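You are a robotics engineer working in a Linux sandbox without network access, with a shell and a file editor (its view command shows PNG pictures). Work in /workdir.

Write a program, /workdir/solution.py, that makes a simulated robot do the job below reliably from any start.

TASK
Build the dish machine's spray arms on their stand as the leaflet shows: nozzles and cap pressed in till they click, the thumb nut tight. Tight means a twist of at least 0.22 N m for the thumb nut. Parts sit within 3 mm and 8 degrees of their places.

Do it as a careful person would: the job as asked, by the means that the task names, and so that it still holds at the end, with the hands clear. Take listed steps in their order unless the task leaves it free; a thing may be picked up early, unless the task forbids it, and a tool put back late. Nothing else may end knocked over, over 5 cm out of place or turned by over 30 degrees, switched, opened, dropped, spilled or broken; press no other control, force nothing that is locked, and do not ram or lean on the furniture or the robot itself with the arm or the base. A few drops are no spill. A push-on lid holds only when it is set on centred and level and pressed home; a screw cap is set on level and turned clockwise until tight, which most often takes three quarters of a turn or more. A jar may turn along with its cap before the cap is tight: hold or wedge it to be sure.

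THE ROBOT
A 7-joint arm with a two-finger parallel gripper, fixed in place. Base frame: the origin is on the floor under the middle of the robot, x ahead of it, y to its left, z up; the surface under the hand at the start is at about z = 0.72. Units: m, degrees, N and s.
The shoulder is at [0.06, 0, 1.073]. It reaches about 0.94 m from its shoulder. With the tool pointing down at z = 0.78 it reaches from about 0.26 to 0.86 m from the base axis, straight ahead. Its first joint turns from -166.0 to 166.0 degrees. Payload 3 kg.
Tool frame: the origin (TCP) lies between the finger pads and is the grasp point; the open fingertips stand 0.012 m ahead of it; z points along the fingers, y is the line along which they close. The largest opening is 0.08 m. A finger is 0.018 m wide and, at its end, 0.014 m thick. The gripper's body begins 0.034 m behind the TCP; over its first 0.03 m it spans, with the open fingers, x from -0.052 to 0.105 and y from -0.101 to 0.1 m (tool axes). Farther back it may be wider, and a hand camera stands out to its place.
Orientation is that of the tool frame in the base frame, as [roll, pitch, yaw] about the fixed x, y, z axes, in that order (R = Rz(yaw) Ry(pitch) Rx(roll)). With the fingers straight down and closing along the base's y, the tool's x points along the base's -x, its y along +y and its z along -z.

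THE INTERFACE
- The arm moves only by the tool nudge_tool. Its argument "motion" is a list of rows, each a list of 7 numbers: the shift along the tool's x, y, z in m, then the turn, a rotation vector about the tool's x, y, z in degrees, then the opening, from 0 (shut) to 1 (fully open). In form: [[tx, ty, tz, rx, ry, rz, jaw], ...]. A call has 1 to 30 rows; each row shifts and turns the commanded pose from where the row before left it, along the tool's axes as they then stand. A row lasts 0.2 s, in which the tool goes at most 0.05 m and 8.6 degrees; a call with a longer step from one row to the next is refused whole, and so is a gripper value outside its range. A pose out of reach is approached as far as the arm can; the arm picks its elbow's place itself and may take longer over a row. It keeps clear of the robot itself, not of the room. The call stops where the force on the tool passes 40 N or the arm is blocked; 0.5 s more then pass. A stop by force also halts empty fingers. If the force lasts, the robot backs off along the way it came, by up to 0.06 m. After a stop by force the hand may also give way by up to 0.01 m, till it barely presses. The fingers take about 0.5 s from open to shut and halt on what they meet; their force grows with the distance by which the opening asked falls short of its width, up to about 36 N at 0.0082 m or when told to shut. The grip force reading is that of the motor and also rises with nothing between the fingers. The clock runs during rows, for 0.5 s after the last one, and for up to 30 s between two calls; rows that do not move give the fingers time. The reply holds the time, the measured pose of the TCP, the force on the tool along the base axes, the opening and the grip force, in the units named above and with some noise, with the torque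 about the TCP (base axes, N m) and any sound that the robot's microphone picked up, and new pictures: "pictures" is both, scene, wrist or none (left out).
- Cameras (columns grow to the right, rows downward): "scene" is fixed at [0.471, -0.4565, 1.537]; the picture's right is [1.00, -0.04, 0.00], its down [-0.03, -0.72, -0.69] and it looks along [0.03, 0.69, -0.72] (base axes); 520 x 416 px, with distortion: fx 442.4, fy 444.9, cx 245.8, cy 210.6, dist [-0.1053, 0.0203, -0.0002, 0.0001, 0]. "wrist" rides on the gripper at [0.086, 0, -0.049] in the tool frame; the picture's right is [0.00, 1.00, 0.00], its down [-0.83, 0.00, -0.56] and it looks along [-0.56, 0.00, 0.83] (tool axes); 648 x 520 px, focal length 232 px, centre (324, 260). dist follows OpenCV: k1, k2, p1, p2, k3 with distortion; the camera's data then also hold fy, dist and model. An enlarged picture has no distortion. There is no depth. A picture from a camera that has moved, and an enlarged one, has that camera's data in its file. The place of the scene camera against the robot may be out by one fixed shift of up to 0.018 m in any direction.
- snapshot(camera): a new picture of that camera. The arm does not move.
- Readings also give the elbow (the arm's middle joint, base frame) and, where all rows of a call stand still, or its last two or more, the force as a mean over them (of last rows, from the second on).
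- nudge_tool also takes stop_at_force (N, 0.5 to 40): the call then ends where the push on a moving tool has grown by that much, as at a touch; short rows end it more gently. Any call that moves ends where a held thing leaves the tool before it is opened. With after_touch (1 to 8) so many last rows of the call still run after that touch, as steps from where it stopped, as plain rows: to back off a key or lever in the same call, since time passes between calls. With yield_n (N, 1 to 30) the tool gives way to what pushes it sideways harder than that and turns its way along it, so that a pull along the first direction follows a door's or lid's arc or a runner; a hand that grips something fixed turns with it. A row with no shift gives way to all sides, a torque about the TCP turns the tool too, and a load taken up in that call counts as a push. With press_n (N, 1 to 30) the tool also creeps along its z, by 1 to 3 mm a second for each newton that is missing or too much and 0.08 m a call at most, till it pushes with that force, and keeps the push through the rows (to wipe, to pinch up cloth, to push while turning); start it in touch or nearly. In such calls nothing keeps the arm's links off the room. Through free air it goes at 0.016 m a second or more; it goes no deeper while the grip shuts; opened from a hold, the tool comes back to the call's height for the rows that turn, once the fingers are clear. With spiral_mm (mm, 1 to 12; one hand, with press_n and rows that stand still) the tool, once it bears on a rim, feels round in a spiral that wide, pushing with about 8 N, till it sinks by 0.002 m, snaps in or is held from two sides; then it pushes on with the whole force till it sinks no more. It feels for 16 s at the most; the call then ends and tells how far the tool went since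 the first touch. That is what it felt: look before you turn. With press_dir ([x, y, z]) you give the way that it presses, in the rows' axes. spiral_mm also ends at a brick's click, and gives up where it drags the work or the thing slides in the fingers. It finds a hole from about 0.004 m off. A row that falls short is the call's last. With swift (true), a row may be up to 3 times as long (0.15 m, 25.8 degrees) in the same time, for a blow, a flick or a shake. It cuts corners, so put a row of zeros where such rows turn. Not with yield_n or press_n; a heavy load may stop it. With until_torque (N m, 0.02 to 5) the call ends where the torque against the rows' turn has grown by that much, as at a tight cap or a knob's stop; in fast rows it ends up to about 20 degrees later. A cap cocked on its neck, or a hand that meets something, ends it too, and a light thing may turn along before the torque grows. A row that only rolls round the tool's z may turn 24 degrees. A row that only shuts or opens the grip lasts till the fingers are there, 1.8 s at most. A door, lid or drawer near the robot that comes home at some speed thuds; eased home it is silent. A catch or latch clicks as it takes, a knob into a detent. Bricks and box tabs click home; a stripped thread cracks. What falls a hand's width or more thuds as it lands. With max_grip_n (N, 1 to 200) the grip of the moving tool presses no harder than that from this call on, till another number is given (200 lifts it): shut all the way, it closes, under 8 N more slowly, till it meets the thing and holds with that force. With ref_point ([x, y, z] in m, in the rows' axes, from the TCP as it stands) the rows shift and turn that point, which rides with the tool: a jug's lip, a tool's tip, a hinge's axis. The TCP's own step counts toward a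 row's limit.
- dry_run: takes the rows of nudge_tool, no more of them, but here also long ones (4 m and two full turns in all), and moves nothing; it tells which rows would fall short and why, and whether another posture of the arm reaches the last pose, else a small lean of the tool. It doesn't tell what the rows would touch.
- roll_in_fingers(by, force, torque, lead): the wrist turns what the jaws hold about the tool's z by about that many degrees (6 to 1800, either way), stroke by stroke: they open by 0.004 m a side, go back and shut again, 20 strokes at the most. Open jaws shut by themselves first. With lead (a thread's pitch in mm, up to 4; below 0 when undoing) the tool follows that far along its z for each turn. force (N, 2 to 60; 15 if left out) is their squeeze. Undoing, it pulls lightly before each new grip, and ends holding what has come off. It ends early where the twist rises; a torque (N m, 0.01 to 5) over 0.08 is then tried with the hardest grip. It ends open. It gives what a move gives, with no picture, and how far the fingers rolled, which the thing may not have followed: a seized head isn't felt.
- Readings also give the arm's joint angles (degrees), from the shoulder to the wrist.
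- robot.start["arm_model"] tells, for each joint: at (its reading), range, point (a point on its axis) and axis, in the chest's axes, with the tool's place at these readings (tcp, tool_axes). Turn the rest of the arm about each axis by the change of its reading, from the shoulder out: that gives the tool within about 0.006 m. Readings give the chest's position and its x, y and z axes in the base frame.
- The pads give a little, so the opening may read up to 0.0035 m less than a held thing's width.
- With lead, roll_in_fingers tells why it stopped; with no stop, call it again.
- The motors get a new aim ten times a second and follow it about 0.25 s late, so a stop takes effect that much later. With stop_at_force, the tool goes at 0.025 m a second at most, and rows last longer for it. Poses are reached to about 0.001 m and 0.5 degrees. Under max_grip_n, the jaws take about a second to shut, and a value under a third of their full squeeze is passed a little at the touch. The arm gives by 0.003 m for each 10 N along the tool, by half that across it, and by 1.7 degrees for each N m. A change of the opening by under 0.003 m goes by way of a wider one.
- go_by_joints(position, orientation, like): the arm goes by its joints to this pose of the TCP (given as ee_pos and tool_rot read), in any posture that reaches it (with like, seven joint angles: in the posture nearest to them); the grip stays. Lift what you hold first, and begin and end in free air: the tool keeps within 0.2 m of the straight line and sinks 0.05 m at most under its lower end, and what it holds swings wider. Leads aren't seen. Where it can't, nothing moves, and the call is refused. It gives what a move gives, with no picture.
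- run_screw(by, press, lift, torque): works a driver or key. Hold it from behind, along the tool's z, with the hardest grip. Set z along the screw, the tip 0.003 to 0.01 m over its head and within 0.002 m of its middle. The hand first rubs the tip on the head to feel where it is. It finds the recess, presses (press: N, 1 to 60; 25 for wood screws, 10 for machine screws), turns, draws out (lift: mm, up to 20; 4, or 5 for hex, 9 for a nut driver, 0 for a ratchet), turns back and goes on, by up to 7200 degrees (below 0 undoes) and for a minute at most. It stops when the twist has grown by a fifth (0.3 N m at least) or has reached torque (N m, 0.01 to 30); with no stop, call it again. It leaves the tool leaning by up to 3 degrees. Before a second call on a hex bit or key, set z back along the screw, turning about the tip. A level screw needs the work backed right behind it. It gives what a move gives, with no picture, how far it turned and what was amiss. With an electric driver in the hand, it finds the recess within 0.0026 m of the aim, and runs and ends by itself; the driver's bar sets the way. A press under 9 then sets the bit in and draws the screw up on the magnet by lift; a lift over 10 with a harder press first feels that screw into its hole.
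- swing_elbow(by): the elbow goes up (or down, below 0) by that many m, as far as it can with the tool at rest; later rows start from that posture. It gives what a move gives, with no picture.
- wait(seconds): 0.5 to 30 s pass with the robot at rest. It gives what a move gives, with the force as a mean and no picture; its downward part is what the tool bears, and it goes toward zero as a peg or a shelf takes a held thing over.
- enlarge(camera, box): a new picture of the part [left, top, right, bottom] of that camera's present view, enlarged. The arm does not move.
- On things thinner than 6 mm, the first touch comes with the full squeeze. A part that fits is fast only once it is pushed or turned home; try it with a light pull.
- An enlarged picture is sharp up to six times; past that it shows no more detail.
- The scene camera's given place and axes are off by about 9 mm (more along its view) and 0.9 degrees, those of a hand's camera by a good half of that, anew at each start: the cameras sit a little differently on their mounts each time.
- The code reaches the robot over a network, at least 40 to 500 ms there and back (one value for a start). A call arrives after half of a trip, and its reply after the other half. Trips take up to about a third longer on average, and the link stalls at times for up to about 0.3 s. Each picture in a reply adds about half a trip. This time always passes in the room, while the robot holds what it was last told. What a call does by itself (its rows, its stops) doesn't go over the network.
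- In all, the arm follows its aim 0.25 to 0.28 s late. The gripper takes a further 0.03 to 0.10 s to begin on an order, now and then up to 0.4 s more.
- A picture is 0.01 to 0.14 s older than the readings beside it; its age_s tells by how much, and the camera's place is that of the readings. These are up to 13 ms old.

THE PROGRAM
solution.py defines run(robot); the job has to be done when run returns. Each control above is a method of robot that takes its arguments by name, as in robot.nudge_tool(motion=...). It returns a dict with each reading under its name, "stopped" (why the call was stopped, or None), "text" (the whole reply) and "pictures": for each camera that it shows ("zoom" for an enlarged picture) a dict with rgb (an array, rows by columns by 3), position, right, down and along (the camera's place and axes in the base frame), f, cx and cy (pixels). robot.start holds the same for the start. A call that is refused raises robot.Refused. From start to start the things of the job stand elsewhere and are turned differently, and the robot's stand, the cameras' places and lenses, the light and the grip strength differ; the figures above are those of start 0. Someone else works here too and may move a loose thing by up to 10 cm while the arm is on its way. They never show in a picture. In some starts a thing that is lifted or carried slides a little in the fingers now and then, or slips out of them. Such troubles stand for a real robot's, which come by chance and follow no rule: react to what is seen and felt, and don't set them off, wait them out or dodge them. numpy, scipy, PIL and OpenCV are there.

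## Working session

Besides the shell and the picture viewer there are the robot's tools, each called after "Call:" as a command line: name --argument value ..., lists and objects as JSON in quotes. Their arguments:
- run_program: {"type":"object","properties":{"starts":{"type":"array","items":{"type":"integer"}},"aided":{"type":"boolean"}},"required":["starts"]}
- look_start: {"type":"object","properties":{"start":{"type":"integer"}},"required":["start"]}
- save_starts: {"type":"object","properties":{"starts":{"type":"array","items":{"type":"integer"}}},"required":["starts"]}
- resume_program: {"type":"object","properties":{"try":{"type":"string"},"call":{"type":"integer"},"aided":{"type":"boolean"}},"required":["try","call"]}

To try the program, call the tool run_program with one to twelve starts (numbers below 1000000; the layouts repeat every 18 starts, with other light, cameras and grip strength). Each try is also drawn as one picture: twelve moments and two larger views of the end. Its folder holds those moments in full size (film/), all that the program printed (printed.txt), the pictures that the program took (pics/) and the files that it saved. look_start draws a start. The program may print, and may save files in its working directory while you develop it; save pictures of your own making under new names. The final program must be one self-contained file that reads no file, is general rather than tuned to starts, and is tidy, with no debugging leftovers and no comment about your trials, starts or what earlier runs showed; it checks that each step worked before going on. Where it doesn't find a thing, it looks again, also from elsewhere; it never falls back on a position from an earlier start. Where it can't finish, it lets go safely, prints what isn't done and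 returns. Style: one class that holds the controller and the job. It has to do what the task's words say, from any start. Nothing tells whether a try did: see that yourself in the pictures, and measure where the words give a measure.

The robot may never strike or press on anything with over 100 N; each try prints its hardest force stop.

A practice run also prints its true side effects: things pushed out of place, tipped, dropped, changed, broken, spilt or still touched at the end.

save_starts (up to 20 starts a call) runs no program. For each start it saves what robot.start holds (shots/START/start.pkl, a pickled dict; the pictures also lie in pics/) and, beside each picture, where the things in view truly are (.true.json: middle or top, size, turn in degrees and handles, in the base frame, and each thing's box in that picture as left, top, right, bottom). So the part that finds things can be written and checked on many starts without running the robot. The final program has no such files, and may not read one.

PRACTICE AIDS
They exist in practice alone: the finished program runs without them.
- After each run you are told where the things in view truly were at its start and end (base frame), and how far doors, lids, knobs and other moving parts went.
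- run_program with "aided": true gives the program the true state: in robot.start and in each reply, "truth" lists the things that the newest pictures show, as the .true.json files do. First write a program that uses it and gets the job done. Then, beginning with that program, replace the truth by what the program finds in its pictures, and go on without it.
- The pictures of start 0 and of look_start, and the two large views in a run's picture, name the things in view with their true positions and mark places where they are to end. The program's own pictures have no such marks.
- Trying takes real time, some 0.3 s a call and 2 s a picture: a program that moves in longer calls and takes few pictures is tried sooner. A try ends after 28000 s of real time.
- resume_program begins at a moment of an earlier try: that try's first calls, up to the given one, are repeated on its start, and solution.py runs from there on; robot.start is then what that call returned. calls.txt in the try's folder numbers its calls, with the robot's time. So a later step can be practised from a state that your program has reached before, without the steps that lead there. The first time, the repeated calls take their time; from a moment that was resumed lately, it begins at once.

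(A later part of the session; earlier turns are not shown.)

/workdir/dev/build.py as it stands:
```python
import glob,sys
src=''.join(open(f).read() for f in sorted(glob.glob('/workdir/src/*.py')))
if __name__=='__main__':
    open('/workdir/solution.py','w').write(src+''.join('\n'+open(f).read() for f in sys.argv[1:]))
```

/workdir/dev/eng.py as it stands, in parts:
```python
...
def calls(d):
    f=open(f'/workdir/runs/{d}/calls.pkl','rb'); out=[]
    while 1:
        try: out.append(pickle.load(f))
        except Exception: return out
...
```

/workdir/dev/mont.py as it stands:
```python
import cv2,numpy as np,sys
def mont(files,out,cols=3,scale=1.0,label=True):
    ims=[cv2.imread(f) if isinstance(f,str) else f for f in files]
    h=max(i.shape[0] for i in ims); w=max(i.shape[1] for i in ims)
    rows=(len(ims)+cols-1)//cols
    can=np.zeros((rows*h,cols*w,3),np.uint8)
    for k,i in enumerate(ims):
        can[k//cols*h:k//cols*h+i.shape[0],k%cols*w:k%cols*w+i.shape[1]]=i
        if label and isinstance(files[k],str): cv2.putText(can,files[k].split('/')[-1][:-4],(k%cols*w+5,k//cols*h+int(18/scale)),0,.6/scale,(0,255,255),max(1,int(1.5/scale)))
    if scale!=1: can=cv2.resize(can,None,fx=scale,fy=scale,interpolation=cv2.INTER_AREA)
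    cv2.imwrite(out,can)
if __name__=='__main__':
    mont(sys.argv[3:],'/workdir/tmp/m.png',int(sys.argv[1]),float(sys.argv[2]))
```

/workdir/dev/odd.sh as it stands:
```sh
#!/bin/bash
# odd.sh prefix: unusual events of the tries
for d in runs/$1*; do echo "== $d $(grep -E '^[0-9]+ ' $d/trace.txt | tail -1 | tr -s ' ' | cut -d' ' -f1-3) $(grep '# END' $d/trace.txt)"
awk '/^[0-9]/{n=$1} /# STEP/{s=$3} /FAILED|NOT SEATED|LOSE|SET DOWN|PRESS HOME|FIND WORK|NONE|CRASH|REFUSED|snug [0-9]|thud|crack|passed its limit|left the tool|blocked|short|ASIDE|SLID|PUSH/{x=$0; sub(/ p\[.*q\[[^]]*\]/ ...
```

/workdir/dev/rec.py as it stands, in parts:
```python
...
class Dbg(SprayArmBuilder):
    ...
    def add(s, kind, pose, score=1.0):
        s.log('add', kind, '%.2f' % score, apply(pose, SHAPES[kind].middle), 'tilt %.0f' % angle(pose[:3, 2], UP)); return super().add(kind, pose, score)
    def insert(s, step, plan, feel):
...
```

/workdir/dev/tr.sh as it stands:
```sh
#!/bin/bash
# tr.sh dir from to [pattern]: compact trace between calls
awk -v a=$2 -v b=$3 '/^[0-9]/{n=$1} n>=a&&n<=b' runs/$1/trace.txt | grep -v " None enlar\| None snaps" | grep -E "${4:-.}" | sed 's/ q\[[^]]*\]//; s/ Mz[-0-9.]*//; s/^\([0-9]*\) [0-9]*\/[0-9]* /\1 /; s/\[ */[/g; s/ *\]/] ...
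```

Call:
run_program --starts '[36,45,47,48,50,51,42,52]'

```text
start 36: the program ran to its end; ended at 766 s after 516 calls; force stops 0; side effects: none; picture: runs/019_start36/film.png
truly, at the start (base frame, m): spindle stand middle [0.471, 0.339, 0.785], turned -45.0 degrees; thrust ring middle [0.086, 0.473, 0.733], turned 105.0 degrees; square hub middle [0.206, 0.417, 0.763], turned 20.0 degrees; long wash arm middle [0.358, 0.217, 0.73], turned -45.0 degrees; square spacer middle [0.352, 0.558, 0.74], turned -166.0 degrees; short rinse arm middle [0.146, 0.731, 0.733], turned 179.0 degrees; bronze collar middle [0.289, 0.643, 0.733], turned 163.0 degrees; thumb nut middle [0.173, 0.561, 0.736], turned 119.0 degrees; spindle cap middle [0.313, 0.462, 0.729], turned -22.0 degrees; wash nozzle middle [0.645, 0.39, 0.732], turned -150.0 degrees; wash nozzle middle [0.422, 0.077, 0.732], turned -136.0 degrees; wash nozzle middle [0.655, -0.092, 0.732], turned -144.0 degrees; wash nozzle middle [0.762, 0.206, 0.729], turned 168.0 degrees; wash nozzle middle [0.875, 0.138, 0.732], turned 112.0 degrees; wash nozzle middle [0.853, 0.012, 0.732], turned 40.0 degrees; corner nozzle middle [0.55, -0.052, 0.732], turned -140.0 degrees
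truly, at the end (base frame, m): spindle stand middle [0.471, 0.339, 0.785], turned -45.0 degrees; thrust ring middle [0.471, 0.339, 0.74], turned 80.0 degrees; long wash arm middle [0.471, 0.339, 0.765], turned -45.0 degrees; square spacer middle [0.471, 0.339, 0.787], turned 134.0 degrees; short rinse arm middle [0.471, 0.339, 0.806], turned 43.0 degrees; bronze collar middle [0.471, 0.339, 0.819], turned 86.0 degrees; thumb nut middle [0.471, 0.339, 0.832], turned -38.0 degrees; spindle cap middle [0.471, 0.339, 0.85], turned -39.0 degrees; wash nozzle middle [0.507, 0.303, 0.778], turned 163.0 degrees; wash nozzle middle [0.434, 0.376, 0.778], turned -4.0 degrees; wash nozzle middle [0.535, 0.275, 0.778], turned -92.0 degrees; wash nozzle middle [0.378, 0.431, 0.778], turned -115.0 degrees; wash nozzle middle [0.563, 0.248, 0.778], turned 111.0 degrees; wash nozzle middle [0.406, 0.403, 0.778], turned 31.0 degrees; corner nozzle middle [0.351, 0.458, 0.778], turned -155.0 degrees; corner nozzle middle [0.591, 0.22, 0.778], turned 47.0 degrees
The spray arms are built.

start 45: the program ran to its end; ended at 755 s after 492 calls; force stops 0; side effects: none; picture: runs/019_start45/film.png
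truly, at the start (base frame, m): spindle stand middle [0.408, 0.274, 0.785], turned -50.0 degrees; thrust ring middle [0.119, 0.474, 0.733], turned 74.0 degrees; square hub middle [0.032, 0.421, 0.755], turned -67.0 degrees; long wash arm middle [0.295, 0.169, 0.73], turned -43.0 degrees; square spacer middle [0.245, 0.408, 0.737], turned -119.0 degrees; short rinse arm middle [0.078, 0.658, 0.732], turned -101.0 degrees; bronze collar middle [0.29, 0.617, 0.733], turned 93.0 degrees; thumb nut middle [0.385, 0.514, 0.728], turned 111.0 degrees; spindle cap middle [0.289, 0.522, 0.736], turned 30.0 degrees; wash nozzle middle [0.535, 0.124, 0.729], turned 47.0 degrees; wash nozzle middle [0.787, 0.103, 0.732], turned -156.0 degrees; wash nozzle middle [0.636, -0.117, 0.732], turned -75.0 degrees; wash nozzle middle [0.48, 0.454, 0.732], turned -128.0 degrees; wash nozzle middle [0.698, -0.031, 0.732], turned -1.0 degrees; wash nozzle middle [0.593, 0.299, 0.732], turned -114.0 degrees; corner nozzle middle [0.461, -0.007, 0.732], turned 10.0 degrees
truly, at the end (base frame, m): spindle stand middle [0.408, 0.274, 0.785], turned -50.0 degrees; thrust ring middle [0.408, 0.274, 0.74], turned 70.0 degrees; long wash arm middle [0.408, 0.274, 0.765], turned -50.0 degrees; square spacer middle [0.408, 0.274, 0.787], turned 129.0 degrees; short rinse arm middle [0.408, 0.273, 0.806], turned -142.0 degrees; bronze collar middle [0.408, 0.274, 0.819], turned 11.0 degrees; thumb nut middle [0.408, 0.274, 0.832], turned -11.0 degrees; spindle cap middle [0.408, 0.274, 0.85], turned -14.0 degrees; wash nozzle middle [0.324, 0.373, 0.778], turned 116.0 degrees; wash nozzle middle [0.492, 0.174, 0.778], turned -72.0 degrees; wash nozzle middle [0.442, 0.234, 0.778], turned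 -81.0 degrees; wash nozzle middle [0.467, 0.204, 0.778], turned 173.0 degrees; wash nozzle middle [0.349, 0.343, 0.778], turned 28.0 degrees; wash nozzle middle [0.375, 0.313, 0.778], turned -24.0 degrees; corner nozzle middle [0.299, 0.403, 0.778], turned 10.0 degrees; corner nozzle middle [0.517, 0.145, 0.778], turned 179.0 degrees
The spray arms are built.

start 47: the program ran to its end; ended at 831 s after 517 calls; force stops 0; side effects: none; picture: runs/019_start47/film.png
truly, at the start (base frame, m): spindle stand middle [0.533, 0.334, 0.785], turned -44.0 degrees; thrust ring middle [0.366, 0.554, 0.733], turned -51.0 degrees; square hub middle [0.447, 0.613, 0.759], turned -115.0 degrees; long wash arm middle [0.437, 0.24, 0.73], turned -45.0 degrees; square spacer middle [0.361, 0.701, 0.736], turned -51.0 degrees; short rinse arm middle [0.145, 0.576, 0.735], turned -141.0 degrees; bronze collar middle [0.276, 0.486, 0.733], turned 49.0 degrees; thumb nut middle [0.517, 0.527, 0.728], turned -55.0 degrees; spindle cap middle [0.293, 0.588, 0.736], turned 170.0 degrees; wash nozzle middle [0.542, 0.045, 0.732], turned 144.0 degrees; wash nozzle middle [0.516, 0.085, 0.732], turned -148.0 degrees; wash nozzle middle [0.92, 0.079, 0.732], turned 34.0 degrees; wash nozzle middle [0.674, 0.339, 0.732], turned -94.0 degrees; wash nozzle middle [0.855, 0.03, 0.732], turned 1.0 degrees; wash nozzle middle [0.408, 0.19, 0.732], turned 172.0 degrees; corner nozzle middle [0.66, 0.182, 0.732], turned 124.0 degrees
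truly, at the end (base frame, m): spindle stand middle [0.533, 0.334, 0.785], turned -44.0 degrees; long wash arm middle [0.532, 0.334, 0.765], turned -44.0 degrees; square spacer middle [0.533, 0.334, 0.787], turned -136.0 degrees; short rinse arm middle [0.532, 0.334, 0.806], turned -138.0 degrees; bronze collar middle [0.533, 0.334, 0.819], turned 13.0 degrees; thumb nut middle [0.533, 0.334, 0.832], turned 172.0 degrees; spindle cap middle [0.533, 0.334, 0.85], turned 178.0 degrees; wash nozzle middle [0.467, 0.397, 0.778], turned -167.0 degrees; wash nozzle middle [0.495, 0.37, 0.778], turned -24.0 degrees; wash nozzle middle [0.439, 0.425, 0.778], turned -23.0 degrees; wash nozzle middle [0.569, 0.297, 0.778], turned -124.0 degrees; wash nozzle middle [0.625, 0.243, 0.778], turned 1.0 degrees; wash nozzle middle [0.597, 0.27, 0.778], turned -167.0 degrees; corner nozzle middle [0.653, 0.216, 0.778], turned 134.0 degrees; corner nozzle middle [0.411, 0.452, 0.778], turned -3.0 degrees; rinse nozzle middle [0.607, 0.401, 0.817], turned -54.0 degrees
The spray arms are built.

start 48: the program ran to its end; ended at 582 s after 364 calls; force stops 0; side effects: none; picture: runs/019_start48/film.png
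truly, at the start (base frame, m): spindle stand middle [0.496, -0.172, 0.785], turned -91.0 degrees; thrust ring middle [0.602, 0.268, 0.731], turned -10.0 degrees; square hub middle [0.56, 0.152, 0.763], turned 79.0 degrees; long wash arm middle [0.314, -0.147, 0.73], turned -89.0 degrees; square spacer middle [0.581, 0.074, 0.737], turned 159.0 degrees; short rinse arm middle [0.428, 0.336, 0.733], turned 161.0 degrees; bronze collar middle [0.265, 0.137, 0.725], turned -4.0 degrees; thumb nut middle [0.334, 0.145, 0.736], turned -74.0 degrees; spindle cap middle [0.495, 0.135, 0.736], turned -63.0 degrees; wash nozzle middle [0.378, -0.572, 0.732], turned -3.0 degrees; wash nozzle middle [0.283, -0.396, 0.732], turned 48.0 degrees; wash nozzle middle [0.248, -0.282, 0.732], turned 30.0 degrees; wash nozzle middle [0.39, -0.254, 0.732], turned 5.0 degrees; wash nozzle middle [0.377, -0.307, 0.732], turned 83.0 degrees; wash nozzle middle [0.306, -0.555, 0.732], turned -180.0 degrees; corner nozzle middle [0.255, -0.417, 0.732], turned 135.0 degrees
truly, at the end (base frame, m): spindle stand middle [0.496, -0.172, 0.785], turned -91.0 degrees; square hub middle [0.496, -0.172, 0.779], turned -2.0 degrees; long wash arm middle [0.496, -0.171, 0.765], turned -92.0 degrees; short rinse arm middle [0.496, -0.172, 0.807], turned 179.0 degrees; bronze collar middle [0.265, 0.137, 0.725], turned -4.0 degrees; thumb nut middle [0.334, 0.145, 0.736], turned -74.0 degrees; spindle cap middle [0.495, 0.135, 0.736], turned -63.0 degrees; wash nozzle middle [0.492, -0.301, 0.778], turned 45.0 degrees; wash nozzle middle [0.499, -0.041, 0.778], turned 50.0 degrees; wash nozzle middle [0.498, -0.08, 0.778], turned 63.0 degrees; wash nozzle middle [0.493, -0.262, 0.778], turned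 20.0 degrees; wash nozzle middle [0.497, -0.119, 0.778], turned -165.0 degrees; wash nozzle middle [0.494, -0.223, 0.778], turned -179.0 degrees; corner nozzle middle [0.501, -0.002, 0.778], turned 162.0 degrees; corner nozzle middle [0.491, -0.34, 0.778], turned 82.0 degrees; rinse nozzle middle [0.474, -0.472, 0.748], turned -178.0 degrees
Stopped: the collar could not be fitted. Not done: collar, thumb nut, rinse nozzle, rinse nozzle, rinse nozzle, rinse nozzle, cap.

start 50: the program ran to its end; ended at 791 s after 517 calls; force stops 0; side effects: none; picture: runs/019_start50/film.png
truly, at the start (base frame, m): spindle stand middle [0.515, 0.428, 0.785], turned -48.0 degrees; thrust ring middle [0.222, 0.542, 0.733], turned 132.0 degrees; square hub middle [0.119, 0.518, 0.755], turned -23.0 degrees; long wash arm middle [0.393, 0.322, 0.73], turned -49.0 degrees; square spacer middle [0.385, 0.703, 0.74], turned -133.0 degrees; short rinse arm middle [0.17, 0.751, 0.734], turned 22.0 degrees; bronze collar middle [0.305, 0.586, 0.733], turned 43.0 degrees; thumb nut middle [0.158, 0.602, 0.736], turned 77.0 degrees; spindle cap middle [0.521, 0.629, 0.729], turned 107.0 degrees; wash nozzle middle [0.828, 0.279, 0.732], turned -123.0 degrees; wash nozzle middle [0.769, 0.35, 0.729], turned -69.0 degrees; wash nozzle middle [0.761, 0.072, 0.732], turned -102.0 degrees; wash nozzle middle [0.372, 0.248, 0.732], turned -125.0 degrees; wash nozzle middle [0.796, 0.365, 0.732], turned 3.0 degrees; wash nozzle middle [0.676, 0.434, 0.732], turned 158.0 degrees; corner nozzle middle [0.588, 0.048, 0.729], turned -37.0 degrees
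truly, at the end (base frame, m): spindle stand middle [0.515, 0.428, 0.785], turned -48.0 degrees; long wash arm middle [0.515, 0.428, 0.765], turned -48.0 degrees; square spacer middle [0.515, 0.428, 0.787], turned -138.0 degrees; short rinse arm middle [0.515, 0.428, 0.806], turned 41.0 degrees; bronze collar middle [0.515, 0.428, 0.819], turned -3.0 degrees; thumb nut middle [0.515, 0.428, 0.832], turned -62.0 degrees; spindle cap middle [0.515, 0.428, 0.85], turned 164.0 degrees; wash nozzle middle [0.576, 0.361, 0.778], turned -146.0 degrees; wash nozzle middle [0.603, 0.332, 0.778], turned -93.0 degrees; wash nozzle middle [0.55, 0.39, 0.778], turned 140.0 degrees; wash nozzle middle [0.454, 0.496, 0.778], turned -162.0 degrees; wash nozzle middle [0.428, 0.525, 0.778], turned -33.0 degrees; wash nozzle middle [0.48, 0.467, 0.778], turned 123.0 degrees; corner nozzle middle [0.401, 0.553, 0.778], turned -49.0 degrees; corner nozzle middle [0.629, 0.303, 0.778], turned -21.0 degrees; rinse nozzle middle [0.591, 0.494, 0.817], turned 119.0 degrees
The spray arms are built.

start 51: the program ran to its end; ended at 752 s after 511 calls; force stops 0; side effects: none; picture: runs/019_start51/film.png
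truly, at the start (base frame, m): spindle stand middle [0.363, 0.348, 0.785], turned -45.0 degrees; thrust ring middle [0.025, 0.417, 0.729], turned 132.0 degrees; square hub middle [0.124, 0.5, 0.763], turned 74.0 degrees; long wash arm middle [0.246, 0.26, 0.73], turned -45.0 degrees; square spacer middle [0.071, 0.55, 0.74], turned 150.0 degrees; short rinse arm middle [-0.008, 0.605, 0.736], turned 41.0 degrees; bronze collar middle [0.007, 0.518, 0.733], turned -52.0 degrees; thumb nut middle [0.219, 0.637, 0.736], turned 128.0 degrees; spindle cap middle [-0.001, 0.763, 0.729], turned 135.0 degrees; wash nozzle middle [0.637, 0.023, 0.732], turned 174.0 degrees; wash nozzle middle [0.417, 0.196, 0.729], turned 27.0 degrees; wash nozzle middle [0.549, 0.327, 0.732], turned 148.0 degrees; wash nozzle middle [0.398, 0.191, 0.732], turned 161.0 degrees; wash nozzle middle [0.488, -0.017, 0.732], turned -49.0 degrees; wash nozzle middle [0.306, 0.131, 0.732], turned -53.0 degrees; corner nozzle middle [0.344, 0.07, 0.732], turned -43.0 degrees
truly, at the end (base frame, m): spindle stand middle [0.363, 0.348, 0.785], turned -45.0 degrees; thrust ring middle [0.363, 0.347, 0.74], turned 75.0 degrees; long wash arm middle [0.363, 0.348, 0.765], turned -45.0 degrees; square spacer middle [0.363, 0.348, 0.787], turned 134.0 degrees; short rinse arm middle [0.363, 0.348, 0.806], turned 43.0 degrees; bronze collar middle [0.363, 0.348, 0.819], turned -88.0 degrees; thumb nut middle [0.363, 0.348, 0.832], turned -1.0 degrees; spindle cap middle [0.363, 0.348, 0.85], turned 115.0 degrees; wash nozzle middle [0.4, 0.312, 0.778], turned 66.0 degrees; wash nozzle middle [0.455, 0.257, 0.778], turned -149.0 degrees; wash nozzle middle [0.326, 0.385, 0.778], turned 165.0 degrees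; wash nozzle middle [0.427, 0.284, 0.778], turned 137.0 degrees; wash nozzle middle [0.298, 0.412, 0.778], turned 50.0 degrees; wash nozzle middle [0.27, 0.44, 0.778], turned 12.0 degrees; corner nozzle middle [0.483, 0.229, 0.778], turned -53.0 degrees; corner nozzle middle [0.242, 0.467, 0.778], turned -42.0 degrees
The spray arms are built.

start 42: the program ran to its end; ended at 677 s after 465 calls; force stops 0; side effects: none; picture: runs/019_start42/film.png
truly, at the start (base frame, m): spindle stand middle [0.398, -0.285, 0.785], turned -122.0 degrees; thrust ring middle [0.606, 0.126, 0.725], turned 149.0 degrees; square hub middle [0.353, -0.045, 0.755], turned 163.0 degrees; long wash arm middle [0.282, -0.217, 0.73], turned -135.0 degrees; square spacer middle [0.588, -0.022, 0.74], turned 166.0 degrees; short rinse arm middle [0.758, -0.181, 0.733], turned 49.0 degrees; bronze collar middle [0.666, -0.07, 0.733], turned -147.0 degrees; thumb nut middle [0.831, -0.009, 0.728], turned -174.0 degrees; spindle cap middle [0.67, -0.18, 0.736], turned -151.0 degrees; wash nozzle middle [0.18, -0.525, 0.739], turned 161.0 degrees; wash nozzle middle [-0.016, -0.43, 0.732], turned -73.0 degrees; wash nozzle middle [0.212, -0.667, 0.732], turned 41.0 degrees; wash nozzle middle [0.191, -0.235, 0.732], turned -44.0 degrees; wash nozzle middle [0.108, -0.313, 0.732], turned -42.0 degrees; wash nozzle middle [0.287, -0.471, 0.732], turned 51.0 degrees; corner nozzle middle [0.388, -0.481, 0.732], turned -146.0 degrees
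truly, at the end (base frame, m): spindle stand middle [0.396, -0.286, 0.785], turned -123.0 degrees; thrust ring middle [0.397, -0.285, 0.74], turned 165.0 degrees; long wash arm middle [0.396, -0.285, 0.765], turned -123.0 degrees; square spacer middle [0.397, -0.285, 0.787], turned 147.0 degrees; short rinse arm middle [0.396, -0.285, 0.806], turned -34.0 degrees; bronze collar middle [0.397, -0.286, 0.819], turned -172.0 degrees; thumb nut middle [0.396, -0.286, 0.832], turned -22.0 degrees; spindle cap middle [0.396, -0.286, 0.85], turned 144.0 degrees; wash nozzle middle [0.327, -0.395, 0.778], turned -177.0 degrees; wash nozzle middle [0.445, -0.208, 0.778], turned 52.0 degrees; wash nozzle middle [0.369, -0.329, 0.778], turned 45.0 degrees; wash nozzle middle [0.466, -0.175, 0.778], turned -65.0 degrees; wash nozzle middle [0.424, -0.241, 0.778], turned 92.0 degrees; wash nozzle middle [0.348, -0.362, 0.778], turned 67.0 degrees; corner nozzle middle [0.306, -0.427, 0.778], turned -150.0 degrees; corner nozzle middle [0.487, -0.142, 0.778], turned 169.0 degrees
The spray arms are built.

start 52: the program ran to its end; ended at 667 s after 433 calls; force stops 0; side effects: none; picture: runs/019_start52/film.png
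truly, at the start (base frame, m): spindle stand middle [0.403, 0.447, 0.785], turned -43.0 degrees; thrust ring middle [0.105, 0.6, 0.733], turned -103.0 degrees; square hub middle [0.063, 0.47, 0.759], turned -91.0 degrees; long wash arm middle [0.283, 0.312, 0.73], turned -45.0 degrees; square spacer middle [0.231, 0.666, 0.74], turned 8.0 degrees; short rinse arm middle [0.081, 0.68, 0.736], turned 45.0 degrees; bronze collar middle [-0.016, 0.528, 0.725], turned -14.0 degrees; thumb nut middle [0.438, 0.556, 0.728], turned -150.0 degrees; spindle cap middle [0.181, 0.833, 0.729], turned -158.0 degrees; wash nozzle middle [0.327, 0.194, 0.732], turned 145.0 degrees; wash nozzle middle [0.513, 0.01, 0.732], turned -58.0 degrees; wash nozzle middle [0.382, 0.142, 0.732], turned -142.0 degrees; wash nozzle middle [0.6, 0.349, 0.732], turned 144.0 degrees; wash nozzle middle [0.67, 0.032, 0.732], turned 86.0 degrees; wash nozzle middle [0.448, 0.236, 0.732], turned -84.0 degrees; corner nozzle middle [0.694, 0.248, 0.732], turned 21.0 degrees
truly, at the end (base frame, m): long wash arm middle [0.403, 0.447, 0.765], turned -44.0 degrees; short rinse arm middle [0.404, 0.446, 0.807], turned 47.0 degrees; spindle cap middle [0.181, 0.833, 0.729], turned -158.0 degrees; corner nozzle middle [0.281, 0.563, 0.778], turned -165.0 degrees; rinse nozzle middle [0.613, -0.04, 0.732], turned -56.0 degrees; rinse nozzle middle [0.47, 0.059, 0.732], turned -169.0 degrees; rinse nozzle middle [0.649, 0.253, 0.732], turned -150.0 degrees; rinse nozzle middle [0.419, 0.277, 0.732], turned 10.0 degrees; nozzle rack middle [0.578, 0.161, 0.728], turned -45.0 degrees
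Stopped: the thumb nut could not be fitted. Not done: thumb nut, rinse nozzle, rinse nozzle, rinse nozzle, rinse nozzle, cap.
```

```bash
cd /workdir; bash dev/odd.sh 019 16
```

```text
== runs/019_start36 516 1116/133 766.0    # END 20 fitted
s8 c190  # SET DOWN True
s8 c215  # PRESS HOME
s14 c384  # snug 0.457
s16 c416 416 967/120 631.6 go_by travel<line_up STOPPED:the held thing left the tool; the commanded pose is now the measured o
s16 c416  # TRAVEL FAILED [430.1 300.6 854.4]
s16 c416  # LOSE rinse nozzle [428.8 301.9 857.5]
s17 c441  # SET DOWN True
s17 c462  # PRESS HOME
== runs/019_start42 465 1029/111 677.1    # END 20 fitted
s14 c367  # snug 0.447
== runs/019_start45 492 1115/120 755.3    # END 20 fitted
s1 c67  # plan ASIDE wash nozzle 0.9s cost 24.9 grip 24.0 risk 0.0 open 14 tilt 0 lift -1 [533.8 124.9 736.5]
s1 c71  # plan ASIDE wash nozzle 0.7s cost 24.2 grip 24.0 risk 0.0 open 14 tilt 0 lift -1 [534.2 124.6 736.5]
s1 c75  # SET DOWN True
s6 c174 174 506/88 288.4 nudge let_go<put STOPPED:stopped in row 3: the held thing left the tool; the commanded pose is
s8 c201  # SET DOWN True
s8 c215  # TRAVEL FAILED [330.8 370.5 811.8]
s8 c223  # PRESS HOME
s10 c257  # TRAVEL FAILED [299.2 401.8 814.4]
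s14 c395  # snug 0.457
s16 c421  # TRAVEL FAILED [680.3 249.5 792.5]
== runs/019_start47 517 1170/120 831.4    # END 20 fitted
s14 c367  # snug 0.220
s14 c384  # snug 0.450
s15 c393  # LOSE rinse nozzle [590.8 158.6 720. ]
s18 c465  # SET DOWN True
s18 c492  # PRESS HOME
== runs/019_start48 364 845/125 581.9    # END 13 fitted
s1 c68  # plan ASIDE rinse nozzle 0.9s cost 1.2 grip 0.0 risk 0.0 open 14 tilt 0 lift -1 [ 579.9 -228. 742.5]
s1 c72  # plan ASIDE rinse nozzle 0.8s cost 0.2 grip 0.0 risk 0.0 open 14 tilt 0 lift -1 [ 580.3 -228.3 742.5]
s1 c76  # SET DOWN True
s8 c197  # SET DOWN True
s8 c220  # PRESS HOME
s12 c288 288 754/116 454.8 go_by travel<line_up STOPPED:the held thing left the tool; the commanded pose is now the measured o
s12 c288  # TRAVEL FAILED [ 497.3 -117.5 903.9]
s12 c288  # LOSE rinse arm [508.4 -88.4 877.6]
s13 c324  # TRAVEL FAILED [265.2 137.3 783.5]
s13 c327  # TRAVEL FAILED [265.2 137.3 783.5]
s13 c330  # TRAVEL FAILED [265.2 137.3 783.5]
s13 c333  # TRAVEL FAILED [265.2 137.3 783.5]
s13 c336  # TRAVEL FAILED [265.2 137.3 783.5]
s13 c339  # TRAVEL FAILED [265.2 137.3 783.5]
s13 c342  # TRAVEL FAILED [265.2 137.3 783.5]
s13 c345  # TRAVEL FAILED [265.2 137.3 783.5]
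== runs/019_start50 517 1186/131 791.2    # END 20 fitted
s8 c184  # SET DOWN True
s8 c196  # SET DOWN True
s8 c217  # PRESS HOME
s9 c245  # PRESS HOME
s10 c260  # SET DOWN True
s10 c283  # PRESS HOME
s14 c417  # snug 0.483
== runs/019_start51 511 1133/114 752.3    # END 20 fitted
s0 c48  # insert thrust ring FAILED False [ -0.1 0.4 149.2] [-0.3 0.3 0.1]
s3 c109  # TRAVEL FAILED [325.7 385.1 813.5]
s8 c202  # SET DOWN True
s8 c227  # PRESS HOME
s11 c274  # LOSE spacer [ 71.3 549.6 728. ]
s14 c413  # snug 0.423
== runs/019_start52 433 974/164 666.5    # END 14 fitted
s1 c67  # plan ASIDE thumb nut 0.4s cost 2.7 grip 0.0 risk 0.0 open 14 tilt 0 lift -1 [438.3 555.9 736. ]
s1 c71  # LOSE thumb nut [466.5 529.4 736.2]
s4 c117  # TRAVEL FAILED [442. 410.1 814.5]
s14 c301  # plan thumb nut 2.2s NONE
s14 c301  # LOSE thumb nut [473.8 517.4 720. ]
s14 c311  # plan thumb nut 0.1s NONE
s14 c311  # LOSE thumb nut [923.5 69.5 737.2]
s14 c331  # plan thumb nut 2.4s NONE
s14 c331  # LOSE thumb nut [472.6 517.6 720. ]
s14 c344  # LOSE thumb nut [650.7 235.8 736.2]
s14 c354  # plan thumb nut 2.5s NONE
s14 c354  # LOSE thumb nut [473. 517.6 720. ]
s14 c374  # LOSE thumb nut [652.2 257.4 740. ]
s14 c384  # plan thumb nut 1.4s NONE
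s14 c384  # LOSE thumb nut [473.2 517.6 720. ]
s14 c394  # plan thumb nut 0.1s NONE
```

```bash
cd /workdir && echo 48; bash dev/tr.sh 019_start48 283 291 | cut -c1-150; bash dev/tr.sh 019_start48 319 328| cut -c1-150; grep -E "^32[2-4] " runs/019_start48/trace.txt; echo 52; bash dev/tr.sh 019_start52 66 73| cut -c1-150; echo 51; bash dev/tr.sh 019_start51 38 58| cut -c1-150
```

```text
48
 # refit examine rinse arm 0.77 at [428. 334.9 732.7] d [-0.3 0.1 -0.1] [-0. 0.2 -0.1] tilt 5
 # plan rinse arm 0.1s cost 0.6 grip 0.0 risk 0.4 open 14 tilt 5 lift 2.0 [428. 335.9 744.2]
284 447.5 fetch p[428.4 337.3 771.9] r[-174.8 1.5 160.4] F[-1. -0.3 -0.5] w58.6
285 449.5 lower<fetch p[427.9 335.5 744.4] r[-174.8 1.5 160.4] F[-0.5 -0.6 0.2] w58.6
286 451.0 fetch p[428. 335.6 744.3] r[-174.9 1.5 160.5] F[-0.4 0. -0.1] w43.9
287 452.1 fetch p[427.6 335.8 768.7] r[-174.8 1.5 160.4] F[-0.5 -0.6 -1.8] w43.9
288 454.8 go_by travel<line_up p[508.5 -88.4 896.7] r[180. -0.1 177.2] F[-1. -3.6 1.2] w0.1 STOPPED:the held thing left the tool; the commanded pose i
 # TRAVEL FAILED [497.3 -117.5 903.9]
 # LOSE rinse arm [508.4 -88.4 877.6]
289 456.8 go_by travel<look p[487.5 -67.2 990.4] r[179.9 0.1 135.] F[0.3 0. -0.6] w0.1
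290 458.0 travel<look p[486.6 -67. 990.5] r[179.9 0.1 135.1] F[0.4 0.8 -0.3] w0.1
319 493.6 go_by travel<fetch p[307.2 166. 865.1] r[180. -10.1 -146.1] F[0. -0.8 0.] w51.8
320 497.4 travel<fetch p[266.3 138.3 785.2] r[179.9 -10.1 -146.2] F[0.6 0.7 -0.3] w51.8
 # refit examine collar 0.87 at [265.2 137.3 725.] d [0.1 0.1 0.] [-0. 0. 0.9] tilt 0
 # plan collar 0.3s cost 4.8 grip 0.0 risk 0.0 open 14 tilt 0 lift 0 [265.2 137.3 733.5]
322 499.8 travel<fetch p[306.7 164.8 895.5] r[179.9 -10.1 -146.2] F[-0.3 0.7 -0.4] w51.8
323 502.6 go_by travel<fetch p[307.8 165.6 983.6] r[-179.8 0. -123.7] F[-1. -0.1 -0.2] w51.8
324 504.8 travel<fetch p[288.1 152.2 892.8] r[-179.9 0. -123.6] F[1.1 -0.2 0.5] w51.8
 # TRAVEL FAILED [265.2 137.3 783.5]
 # plan collar 0.3s cost 4.2 grip 0.0 risk 0.0 open 14 tilt 0 lift 0 [265.2 137.3 733.5]
325 506.3 travel<fetch p[307.5 164.8 1001.6] r[-179.9 0.1 -123.6] F[0.2 -0.4 -0.7] w51.8
326 508.2 go_by travel<fetch p[307.9 165.4 982.8] r[-179.9 0.1 -123.4] F[0.1 0. 0.4] w51.8
327 510.5 travel<fetch p[287.9 152. 892.3] r[-179.9 0.1 -123.4] F[0.4 -0.4 0.2] w51.8
 # TRAVEL FAILED [265.2 137.3 783.5]
 # plan collar 0.3s cost 4.2 grip 0.0 risk 0.0 open 14 tilt 0 lift 0 [265.2 137.3 733.5]
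328 512.0 travel<fetch p[313.9 168.4 973.4] r[-179.9 0.1 -123.4] F[0.1 -0.5 0.6] w51.8
322 798/120 499.8 nudge travel<fetch p[306.7 164.8 895.5] r[ 179.9 -10.1 -146.2] F[-0.3 0.7 -0.4] Mz-0.01 w51.8 q[-28 -46 73 163 52 61 -38]
323 799/120 502.6 go_by travel<fetch p[307.8 165.6 983.6] r[-179.8 0. -123.7] F[-1. -0.1 -0.2] Mz-0.04 w51.8 q[ 33 -40 1 169 0 51 -23]
324 800/120 504.8 nudge travel<fetch p[288.1 152.2 892.8] r[-179.9 0. -123.6] F[ 1.1 -0.2 0.5] Mz0.02 w51.8 q[-12 -46 64 174 59 49 -61]
52
66 127.0 let_go<put p[402.8 446.1 850.9] r[179.9 0. 46.4] F[0.7 0.3 0.1] w32.2
 # refit seated hub 0.68 at [403.9 446. 778.9] d [0.6 -0.4 -0.4] [0.3 -0.3 -0.8] tilt 0
 # add wash arm 1.00 [403.3 446.4 764.8] tilt 0
 # add wash nozzle 1.00 [365.5 482.1 777.8] tilt 0
 # add wash nozzle 1.00 [441.1 410.7 777.8] tilt 0
 # add wash nozzle 1.00 [337.2 508.9 777.8] tilt 0
 # add wash nozzle 1.00 [469.5 383.9 777.9] tilt 0
 # add wash nozzle 1.00 [308.9 535.7 777.8] tilt 0
 # add wash arm 1.00 [403.3 446.4 764.8] tilt 0
 # add wash nozzle 1.00 [365.5 482.1 777.8] tilt 0
 # add wash nozzle 1.00 [441.1 410.7 777.8] tilt 0
 # add wash nozzle 1.00 [337.2 508.9 777.8] tilt 0
 # add wash nozzle 1.00 [469.5 383.9 777.9] tilt 0
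 # add wash nozzle 1.00 [308.9 535.7 777.8] tilt 0
 # add wash arm 1.00 [403.3 446.4 764.8] tilt 0
 # add wash nozzle 1.00 [365.5 482.1 777.8] tilt 0
 # add wash nozzle 1.00 [441.1 410.7 777.8] tilt 0
 # add wash nozzle 1.00 [337.2 508.9 777.8] tilt 0
 # add wash nozzle 1.00 [469.5 383.9 777.9] tilt 0
 # add wash nozzle 1.00 [308.9 535.7 777.8] tilt 0
 # add wash nozzle 1.00 [497.8 357.1 777.9] tilt 0
 # add corner nozzle 1.00 [280.5 562.5 777.8] tilt 0
 # add corner nozzle 1.00 [526.2 330.3 777.9] tilt 0
 # add spacer 1.00 [403.3 446.4 786.8] tilt 0
 # add rinse arm 1.00 [403.4 446.4 806.8] tilt 0
 # add collar 1.00 [403.4 446.4 819.8] tilt 0
 # plan ASIDE thumb nut 0.4s cost 2.7 grip 0.0 risk 0.0 open 14 tilt 0 lift -1 [438.3 555.9 736.]
68 131.7 travel<fetch p[403.3 445.8 900.2] r[179.9 0. 46.5] F[0.8 -0.3 -0.3] w49.5
69 137.3 go_by travel<fetch p[438.2 556.3 835.8] r[180. -0.2 -150.2] F[0.7 0.3 1.2] w49.5
70 138.8 travel<fetch p[437.1 555.9 784.9] r[180. -0.1 -150.2] F[0.4 0.5 -0.4] w49.5
 # refit examine thumb nut 0.25 at [463.6 522.1 737.5] d [0. 0. 0.] [0. -0. 0.] tilt 81
 # LOSE thumb nut [466.5 529.4 736.2]
 # add wash arm 1.00 [403.3 446.4 764.8] tilt 0
 # add wash nozzle 1.00 [365.5 482.1 777.8] tilt 0
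 # add wash nozzle 1.00 [441.1 410.7 777.8] tilt 0
 # add wash nozzle 1.00 [337.2 508.9 777.8] tilt 0
 # add wash nozzle 1.00 [469.5 383.9 777.9] tilt 0
 # add wash nozzle 1.00 [308.9 535.7 777.8] tilt 0
 # add wash nozzle 1.00 [497.8 357.1 777.9] tilt 0
 # add corner nozzle 1.00 [280.5 562.5 777.8] tilt 0
 # add corner nozzle 1.00 [526.2 330.3 777.9] tilt 0
 # add spacer 1.00 [403.3 446.4 786.8] tilt 0
 # add rinse arm 1.00 [403.4 446.4 806.8] tilt 0
 # add collar 1.00 [403.4 446.4 819.8] tilt 0
 # add thumb nut 1.00 [403.4 446.4 840.8] tilt 0
 # add rinse nozzle 1.00 [365.6 406.5 817.9] tilt 0
 # add rinse nozzle 1.00 [441.1 486.4 817.8] tilt 0
 # add rinse nozzle 1.00 [334.7 373.7 817.9] tilt 0
 # STEP 2 wash arm call 71
 # plan wash arm 1.5s cost 12.8 grip 11.2 risk 0.0 open 14 tilt 30 lift 0 [270.4 325.8 737.9]
72 144.3 go_by travel<fetch p[270.2 325.8 938.5] r[180. -29.8 -45.] F[0.1 -0.1 0.5] w49.5
73 146.2 travel<fetch p[268.2 325.7 788.1] r[179.9 -30. -44.9] F[-0.3 0.3 0.1] w58.4
51
38 86.3 go_by travel<line_up p[362.7 347.6 923.8] r[179.7 -0.1 30.4] F[-0.3 -0.7 -0.5] w42.2
39 87.5 travel<line_up p[362.6 345.7 899.5] r[179.6 -0.1 30.5] F[0.4 0.2 -0.8] w42.2
 # held thrust ring 0.67 d [-0.6 -0.3 0.1] [0.5 0. -0.]
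 # refit measure_base stand 0.60 at [363.3 348.3 787.2] d [0.4 0.1 -0.] [-0. 0. -0.] tilt 0
 # aim [363.8 348.3 748.7] lift 71.1
42 89.5 insert<put p[365.1 348.4 872.2] r[179.2 0.1 30.5] F[-0.4 -0.5 0.] w42.2
43 91.7 lower<insert p[364.1 346.6 843.7] r[179.2 0.1 30.5] F[0. -0.3 0.1] w42.2
44 92.5 go_by insert<put p[364.2 348.2 839.7] r[179.2 0.1 30.5] F[0.3 0.2 -0.8] w42.2
45 93.7 lower<insert p[363.9 348.4 834.4] r[179.2 0.1 30.5] F[-0.1 -0.9 -0.2] w42.2 STOPPED:stopped in row 3: the force on the tool changed by as much
46 94.7 lower<insert p[363.4 348.6 833.9] r[179.2 0.1 30.5] F[-0.1 -1.1 1.2] w42.2 STOPPED:stopped in row 2: the force on the tool changed by as much 
47 95.8 lower<insert p[363.3 348.7 833.7] r[179.2 0.1 30.5] F[0.5 0.6 1.3] w42.2 STOPPED:stopped in row 2: the force on the tool changed by as much as
48 97.3 insert<put p[363.7 348.7 897.9] r[179.2 0.1 30.5] F[-0.3 0.3 0.1] w42.2
 # insert thrust ring FAILED False [-0.1 0.4 149.2] [-0.3 0.3 0.1]
49 99.2 go_by travel<line_up p[363.7 348.2 898.6] r[179.2 0.1 0.4] F[0. 0.1 -0.8] w42.2
50 100.4 travel<line_up p[363.7 348.1 898.7] r[179.2 0.1 0.5] F[0.6 -1. 0.] w42.2
 # held thrust ring 0.67 d [0.1 0.2 -0.1] [0.2 -0.7 0.]
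 # refit measure_base stand 0.58 at [363.6 348. 787.2] d [0.3 -0.3 -0.] [0. 0. 0.] tilt 0
 # aim [363.9 348. 748.6] lift 71.0
53 102.5 insert<put p[363.1 347.6 871.6] r[179.2 -0.4 0.5] F[-0.2 -0.1 -0.2] w42.2
54 104.4 lower<insert p[364.6 348.9 842.1] r[179.2 -0.4 0.5] F[-0.3 -0.5 0.2] w42.2
55 105.2 go_by insert<put p[364.3 347.8 839.8] r[179.2 -0.4 0.5] F[-0.9 0. 0.] w42.2
56 106.4 lower<insert p[364.4 348.3 835.3] r[179.2 -0.4 0.5] F[-1.1 -0.2 0.5] w42.2 STOPPED:stopped in row 3: the force on the tool changed by as much
57 107.5 lower<insert p[363.8 349. 834.4] r[179.2 -0.4 0.5] F[-0.6 -0.5 1.2] w42.2 STOPPED:stopped in row 3: the force on the tool changed by as much 
58 108.6 lower<insert p[363.3 348.6 833.8] r[179.2 -0.4 0.5] F[-2.3 -1.3 2.4] w42.2 STOPPED:stopped in row 3: the force on the tool changed by as much
```

```bash
cd /workdir && sed -i "s/        s.log('add', kind/        import sys\n        if sys._getframe(1).f_code.co_name != 'hardship': s.log('add', kind/; s/angle(pose\[:3, 2\], UP)); return super().add(kind, pose, score)/angle(pose[:3, 2], UP))\n        return super().add(kind, pose, score)/" dev/rec.py; ls runs/019_start48 | grep -v "jpg\|pkl"; wc runs/019_start48/printed.txt; python3 - <<'E'
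exec(open('/workdir/dev/eng.py').read())
C=[c for c in calls('019_start48') if not isinstance(c[2],str)]
print(C[324][2]['text'][:500]); print([k for k in C[324][2]]); print(C[0][2]['arm_model']['range'])
E
grep -E "^(319|320) " runs/019_start48/trace.txt | tr -s ' '
for x in "45 212 218" "45 419 423" "51 107 111" ; do set -- $x; echo $1; awk -v a=$2 -v b=$3 '/^[0-9]/{n=$1} n>=a&&n<=b' runs/019_start$1/trace.txt | grep -v "None" | sed 's/ F\[[^]]*\] Mz[-0-9.]*//' | tr -s ' '| cut -c1-150; done
```

```text
calls.txt
film
film.png
pics
printed.txt
solution.py
trace.txt
  1  21 131 runs/019_start48/printed.txt
time_s: 504.8
ee_pos: [0.2881, 0.1522, 0.8928]
tool_rot: [-179.9, 0.0, -123.6]
ft_force: [1.1, -0.2, 0.5]
wrist_torque: [0.02, 0.0, 0.02]
width: 0.0518
grasp_force: 0.1
joint angles: [-12.0, -46.5, 63.8, 173.8, 58.9, 49.4, -61.0]
elbow: [-0.1235, 0.116, 1.3154]
out of reach, approached as far as the arm can: row 3 (row 3: the arm would meet the robot's body; short by 0.03 m and 0.0 degrees)
joints allow a turn about the tool's z of: [0.0, -140.0]
chest position: [0.0001, 0.0001, 1.073]
chest axe
['stopped', 'text', 'time_s', 'ee_pos', 'tool_rot', 'ft_force', 'wrist_torque', 'width', 'grasp_force', 'joint angles', 'elbow', 'out of reach, approached as far as the arm can', "joints allow a turn about the tool's z of", 'chest position', 'chest axes', 'pictures']
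[[-164.0, 164.0], [-99.0, 99.0], [-164.0, 164.0], [6.0, 174.0], [-164.0, 164.0], [-33.0, 179.0], [-209.0, 119.0]]
319 793/119 493.6 go_by travel<fetch p[307.2 166. 865.1] r[ 180. -10.1 -146.1] F[ 0. -0.8 0. ] Mz-0.01 w51.8 q[ 32 -12 2 168 1 35 0]
320 795/119 497.4 nudge travel<fetch p[266.3 138.3 785.2] r[ 179.9 -10.1 -146.2] F[ 0.6 0.7 -0.3] Mz0.00 w51.8 q[-46 -41 106 167 78 45 -50]
45
212 566/95 346.1 nudge fetch p[634.7 44.8 751.5] r[180. -50. -89.4] w17.3 q[ 24 46 -8 104 -50 60 -35]
213 567/95 347.3 nudge fetch p[634.3 46.8 775.7] r[179.9 -50. -89.3] w17.3 q[ 24 43 -8 106 -50 61 -36]
214 572/96 351.7 go_by travel<line_up p[331.2 370.9 961.5] r[179.9 39.8 -19.8] w17.3 q[ 34 5 8 131 36 70 -139]
215 574/96 353.5 nudge travel<line_up p[335.3 373.1 812.8] r[-180. 39.8 -19.7] w17.3 q[ 39 24 4 129 41 55 -150]
 # TRAVEL FAILED [330.8 370.5 811.8]
216 577/96 354.9 nudge travel<line_up p[329.6 369.6 811.8] r[-179.8 40.2 -19.6] w17.3 q[ 38 24 5 130 42 55 -151]
 # held wash nozzle 0.72 d [-0.5 -0.1 0.3] [-0. -1.4 0. ]
 # refit measure_base wash arm 0.75 at [407.2 274.2 764.6] d [-2. 0.8 0. ] [0. 0. 0.1] tilt 0
 # aim [328.9 370.9 785.9] lift 5.0
45
419 987/113 658.0 nudge travel<fetch p[449.9 307.5 881.5] r[180. 0.6 -7.2] w29.6 q[ 35 10 3 138 0 33 -134]
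420 988/113 659.9 go_by travel<fetch p[681. 249.4 872. ] r[179.9 0. -58.6] w29.6 q[ 23 35 -1 99 1 46 -100]
421 988/113 661.4 nudge travel<fetch p[681.4 246. 790.3] r[-180. -0.1 -58.4] w29.6 q[ 22 43 -1 98 1 39 -100]
 # TRAVEL FAILED [680.3 249.5 792.5]
 # plan rinse nozzle 1.1s cost 0.2 grip 0.0 risk 0.0 open 14 tilt 0 lift 0 [680.3 249.5 742.5]
422 990/114 663.8 nudge travel<fetch p[679.5 250.6 793.2] r[-180. -0.1 -57.9] w29.6 q[ 22 43 0 98 0 39 -100]
 # refit examine rinse nozzle 0.87 at [679.5 249.5 732. ] d [ 0. -0.1 -0. ] [0. 0. 0.9] tilt 0
 # plan rinse nozzle 0.4s cost 0.2 grip 0.0 risk 0.0 open 14 tilt 0 lift 0 [679.5 249.5 742.5]
51
107 365/67 194.6 nudge fetch p[548.7 328.2 767.2] r[179.9 0. -92.4] w18.1 q[ 34 36 0 117 0 27 -54]
108 367/67 196.6 go_by travel<line_up p[325.1 385. 923.4] r[179.7 -0.1 -74.9] w18.1 q[ 52 0 4 143 0 37 -50]
109 368/67 198.1 nudge travel<line_up p[323.9 381.1 809.2] r[179.9 -0.1 -74.8] w18.1 q[ 54 17 2 144 -1 20 -49]
 # TRAVEL FAILED [325.7 385.1 813.5]
110 370/67 199.4 nudge travel<line_up p[327.2 385.4 814.9] r[179.9 -0.1 -74.8] w18.1 q[ 54 16 2 143 -1 21 -49]
 # held wash nozzle 0.74 d [ 0.4 -0.2 -0.4] [-0.1 0.4 0. ]
```

```bash
cd /workdir && for s in 47 51 42; do grep -E "snug|tighten" runs/019_start$s/trace.txt | grep -v "None\|travel" | awk '/# snug/{print; next} {match($0,/Mz[-0-9.]*/); m=substr($0,RSTART+2,RLENGTH-2); match($0,/ w[0-9.]+/); w=substr($0,RSTART+2,RLENGTH-2); if (w<40) printf "%s%s%s ", ($0~/snug/?"":"|"), m, ($0~/STOPPED/?"S":"")}'; echo; done; bash dev/tr.sh 019_start50 176 250 "#|fetch|press|insert" | grep -v "travel" | cut -c1-130 | head -70
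```

```text
|-0.02 |0.05 |0.00 |0.06 |0.00 |0.00 |0.00 |0.02 |-0.02 |-0.06 |-0.04 |-0.02 |0.00 |0.07 |0.03 |-0.04 |0.03 |0.06 |0.06 |0.03S |-0.05 0.19 0.22 0.20 0.24 0.21 0.10 0.05 -0.08    # snug 0.220
|-0.05 |-0.13S |0.02 -0.09 0.26 0.35 0.31 0.35 0.40 0.38 0.37 0.43 0.55    # snug 0.450
| 
|0.05 |-0.04 |-0.01 |0.00 |0.00 |-0.02 |0.01 |-0.02 |-0.06 |-0.02 |-0.02 |-0.09 |0.00 |0.03 |0.06 |0.01 |0.01 |0.02 |0.07 |-0.03S |0.00 0.13 0.24 0.28 0.25 0.22 0.34 0.51 0.42 0.34 0.29 0.28    # snug 0.423
| 
|0.03 |0.00 |-0.01 |-0.03 |0.03 |-0.02 |0.05 |0.05 |0.04 |0.00 |0.00 |0.00 |-0.01 |0.02 |0.04 |-0.04 |0.03 |-0.04 |0.05 |0.12S |0.00 0.20 0.07 0.27 0.32 0.35 0.36 0.45 0.40 0.49    # snug 0.447
| 
 # refit seated wash nozzle 0.81 at [427.6 524. 778.1] d [0.1 -0.1 0.5] [0.1 0.4 0.1] tilt 0
 # STEP 8 wash nozzle call 177
 # plan wash nozzle 1.1s cost 25.0 grip 21.5 risk 0.0 open 14 tilt 25 lift -1 [763.3 347.3 735.8]
 # refit examine wash nozzle 0.71 at [768.2 349.6 729.5] d [-0. -0. 0.] [-0. 0. -0.6] tilt 90
 # plan wash nozzle 1.2s cost 21.7 grip 21.5 risk 0.0 open 14 tilt 25 lift -1 [763.6 348. 735.8]
181 293.4 fetch p[764.9 347.9 763.] r[180. -25. 20.] F[-0.6 0.5 0.8] w32.3
182 295.4 lower<fetch p[763.4 348.5 735.9] r[180. -25. 20.] F[0.3 0.4 -0.4] w32.3
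183 296.4 fetch p[763.4 348.5 735.9] r[180. -25. 20.] F[0.3 -0.5 -0.3] w17.7
184 297.6 fetch p[762.3 347.5 759.8] r[180. -24.9 20.] F[-0.6 -0.5 0.3] w17.5
 # SET DOWN True
 # plan wash nozzle 0.4s cost 25.9 grip 22.5 risk 0.9 open 14 tilt 40 lift 4.5 [730.9 214.6 752.7]
 # refit examine wash nozzle 0.73 at [737.8 213.9 745.5] d [-0. -0. 0.] [0. 0. -0.2] tilt 90
 # plan wash nozzle 0.5s cost 25.6 grip 22.5 risk 0.9 open 14 tilt 40 lift 4.5 [729.6 213.9 752.7]
193 312.1 fetch p[730.5 213.6 781.] r[-179.7 -40. -0.3] F[0.6 -0.3 0.6] w32.7
194 314.1 lower<fetch p[730.8 213.8 752.9] r[-179.7 -40. -0.3] F[0.2 0.1 -0.5] w32.7
195 315.1 fetch p[730.8 213.7 753.] r[-179.7 -40. -0.3] F[0.4 0.2 0.] w17.3
196 316.3 fetch p[729.2 213.7 777.7] r[-179.7 -39.9 -0.2] F[-0.1 0.4 0.2] w17.3
 # SET DOWN True
 # plan wash nozzle 0.2s cost 23.8 grip 22.5 risk 0.9 open 14 tilt 40 lift 4.5 [739. 222.7 752.7]
 # refit examine wash nozzle 0.72 at [738.2 211.2 745.5] d [0. -0. 0.] [0. 0. -0.1] tilt 90
 # plan wash nozzle 0.2s cost 23.8 grip 22.5 risk 0.9 open 14 tilt 40 lift 4.5 [738.1 219.3 752.7]
205 332.9 fetch p[737.8 218.9 781.7] r[-179.7 -40. -89.9] F[-0.3 0.2 0.2] w32.5
206 334.9 lower<fetch p[738.7 219.2 752.6] r[-179.7 -40. -89.9] F[-0.4 -0.2 -0.4] w32.5
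207 335.9 fetch p[738.6 219.1 752.4] r[-179.7 -40. -89.9] F[0.7 -0.1 -0.1] w17.2
208 337.1 fetch p[738.8 218.6 778.4] r[-179.7 -40. -89.9] F[0.2 0.3 -0.2] w17.5
 # held wash nozzle 0.63 d [-0.2 -0.1 -0.6] [-0.1 -1.1 0.2]
 # refit measure_base wash arm 0.85 at [515. 428.2 764.7] d [-0.1 0.2 0.] [-0. -0. 0.1] tilt 0
 # aim [609. 330.4 785.2] lift 5.0
213 344.7 insert<put p[610.5 331.2 802.9] r[179.7 48.9 -17.9] F[-0.1 0.2 0.6] w17.6
214 345.5 go_by insert<put p[609.5 330.7 797.4] r[179.8 48.9 -17.9] F[1.3 0.3 0.] w17.6
215 346.9 lower<insert p[608.9 330.1 791.9] r[179.8 49. -17.9] F[-0.1 -0.1 3.2] w17.6
 # insert wash nozzle OK False [-0.1 -0.3 6.7] [-0.1 -0.1 3.2]
 # PRESS HOME
221 355.8 press_home<put p[603.6 332.6 813.3] r[179.8 0. -62.4] F[-0.2 -0.4 -0.3] w0.0
222 357.9 press<press_home p[604.1 332.4 802.] r[-180. 0. -62.4] F[-2.5 -2.1 13.7] w0.0 HEARD:snap
223 359.1 press_home<put p[601.9 332.8 825.5] r[179.8 0. -62.4] F[0. 0.4 -0.5] w39.8
 # refit seated wash nozzle 0.88 at [602.5 332.2 777.7] d [-0.4 -0.2 0.] [-0.3 -0.2 0.] tilt 0
 # STEP 9 corner nozzle call 224
 # plan corner nozzle 2.6s cost 28.7 grip 21.5 risk 0.8 open 9 tilt 50 lift 3.7 [581.8 39.9 735.6]
 # refit examine corner nozzle 0.84 at [587.8 47.4 729.5] d [0. 0. 0.] [-0. 0. 0.1] tilt 90
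 # plan corner nozzle 0.3s cost 26.9 grip 21.5 risk 0.8 open 9 tilt 50 lift 3.7 [582.3 40. 735.6]
228 368.4 fetch p[582.7 39.7 765.1] r[-179.8 -49.9 53.1] F[0.7 -1.1 -0.5] w28.4
229 370.3 lower<fetch p[582.3 39.2 735.1] r[-179.8 -49.9 53.] F[0. 0.9 -0.1] w28.4
230 371.3 fetch p[582.3 39.2 735.] r[-179.8 -49.9 53.] F[-0.2 -0.6 0.3] w17.5
231 372.5 fetch p[581.9 39.8 759.9] r[-179.7 -49.8 53.] F[-1. 0.5 -0.3] w17.5
 # held corner nozzle 0.76 d [0.5 0.1 -0.6] [-0. -0.7 0.]
 # refit measure_base wash arm 0.77 at [513.5 429.2 764.7] d [-1.5 1. 0.] [0. 0. 0.2] tilt 0
 # held corner nozzle 0.73 d [-0.2 0.1 -0.] [-0. -1. 0.]
 # refit measure_base wash arm 0.81 at [513.7 428.9 764.7] d [0.3 -0.3 0.] [0. 0. 0.] tilt 0
 # aim [403.8 553.3 787.4] lift 3.2
240 385.4 insert<put p[404. 552.2 803.5] r[179.7 38.5 -2.7] F[-0.4 0.8 0.2] w17.5
241 386.3 go_by insert<put p[403.4 553.2 799.4] r[179.7 38.5 -2.7] F[-0.1 0.9 0.4] w17.5
242 387.8 lower<insert p[405. 553.3 793.5] r[179.7 38.4 -2.7] F[1.6 -2.8 4.8] w17.5
243 388.6 lower<insert p[405.2 553.5 793.1] r[179.6 38.5 -2.7] F[-0.4 -2.6 6.] w17.5
 # insert corner nozzle OK False [1.4 0.2 5.7] [-0.4 -2.6 6.]
 # PRESS HOME
249 396.8 press_home<put p[400.1 553.3 813.3] r[179.8 0. -32.4] F[0.8 0.5 -0.3] w0.0
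250 398.9 press<press_home p[401.1 553.6 802.] r[-180. -0.1 -32.4] F[-1.9 -4.6 13.4] w0.0 HEARD:snap
```

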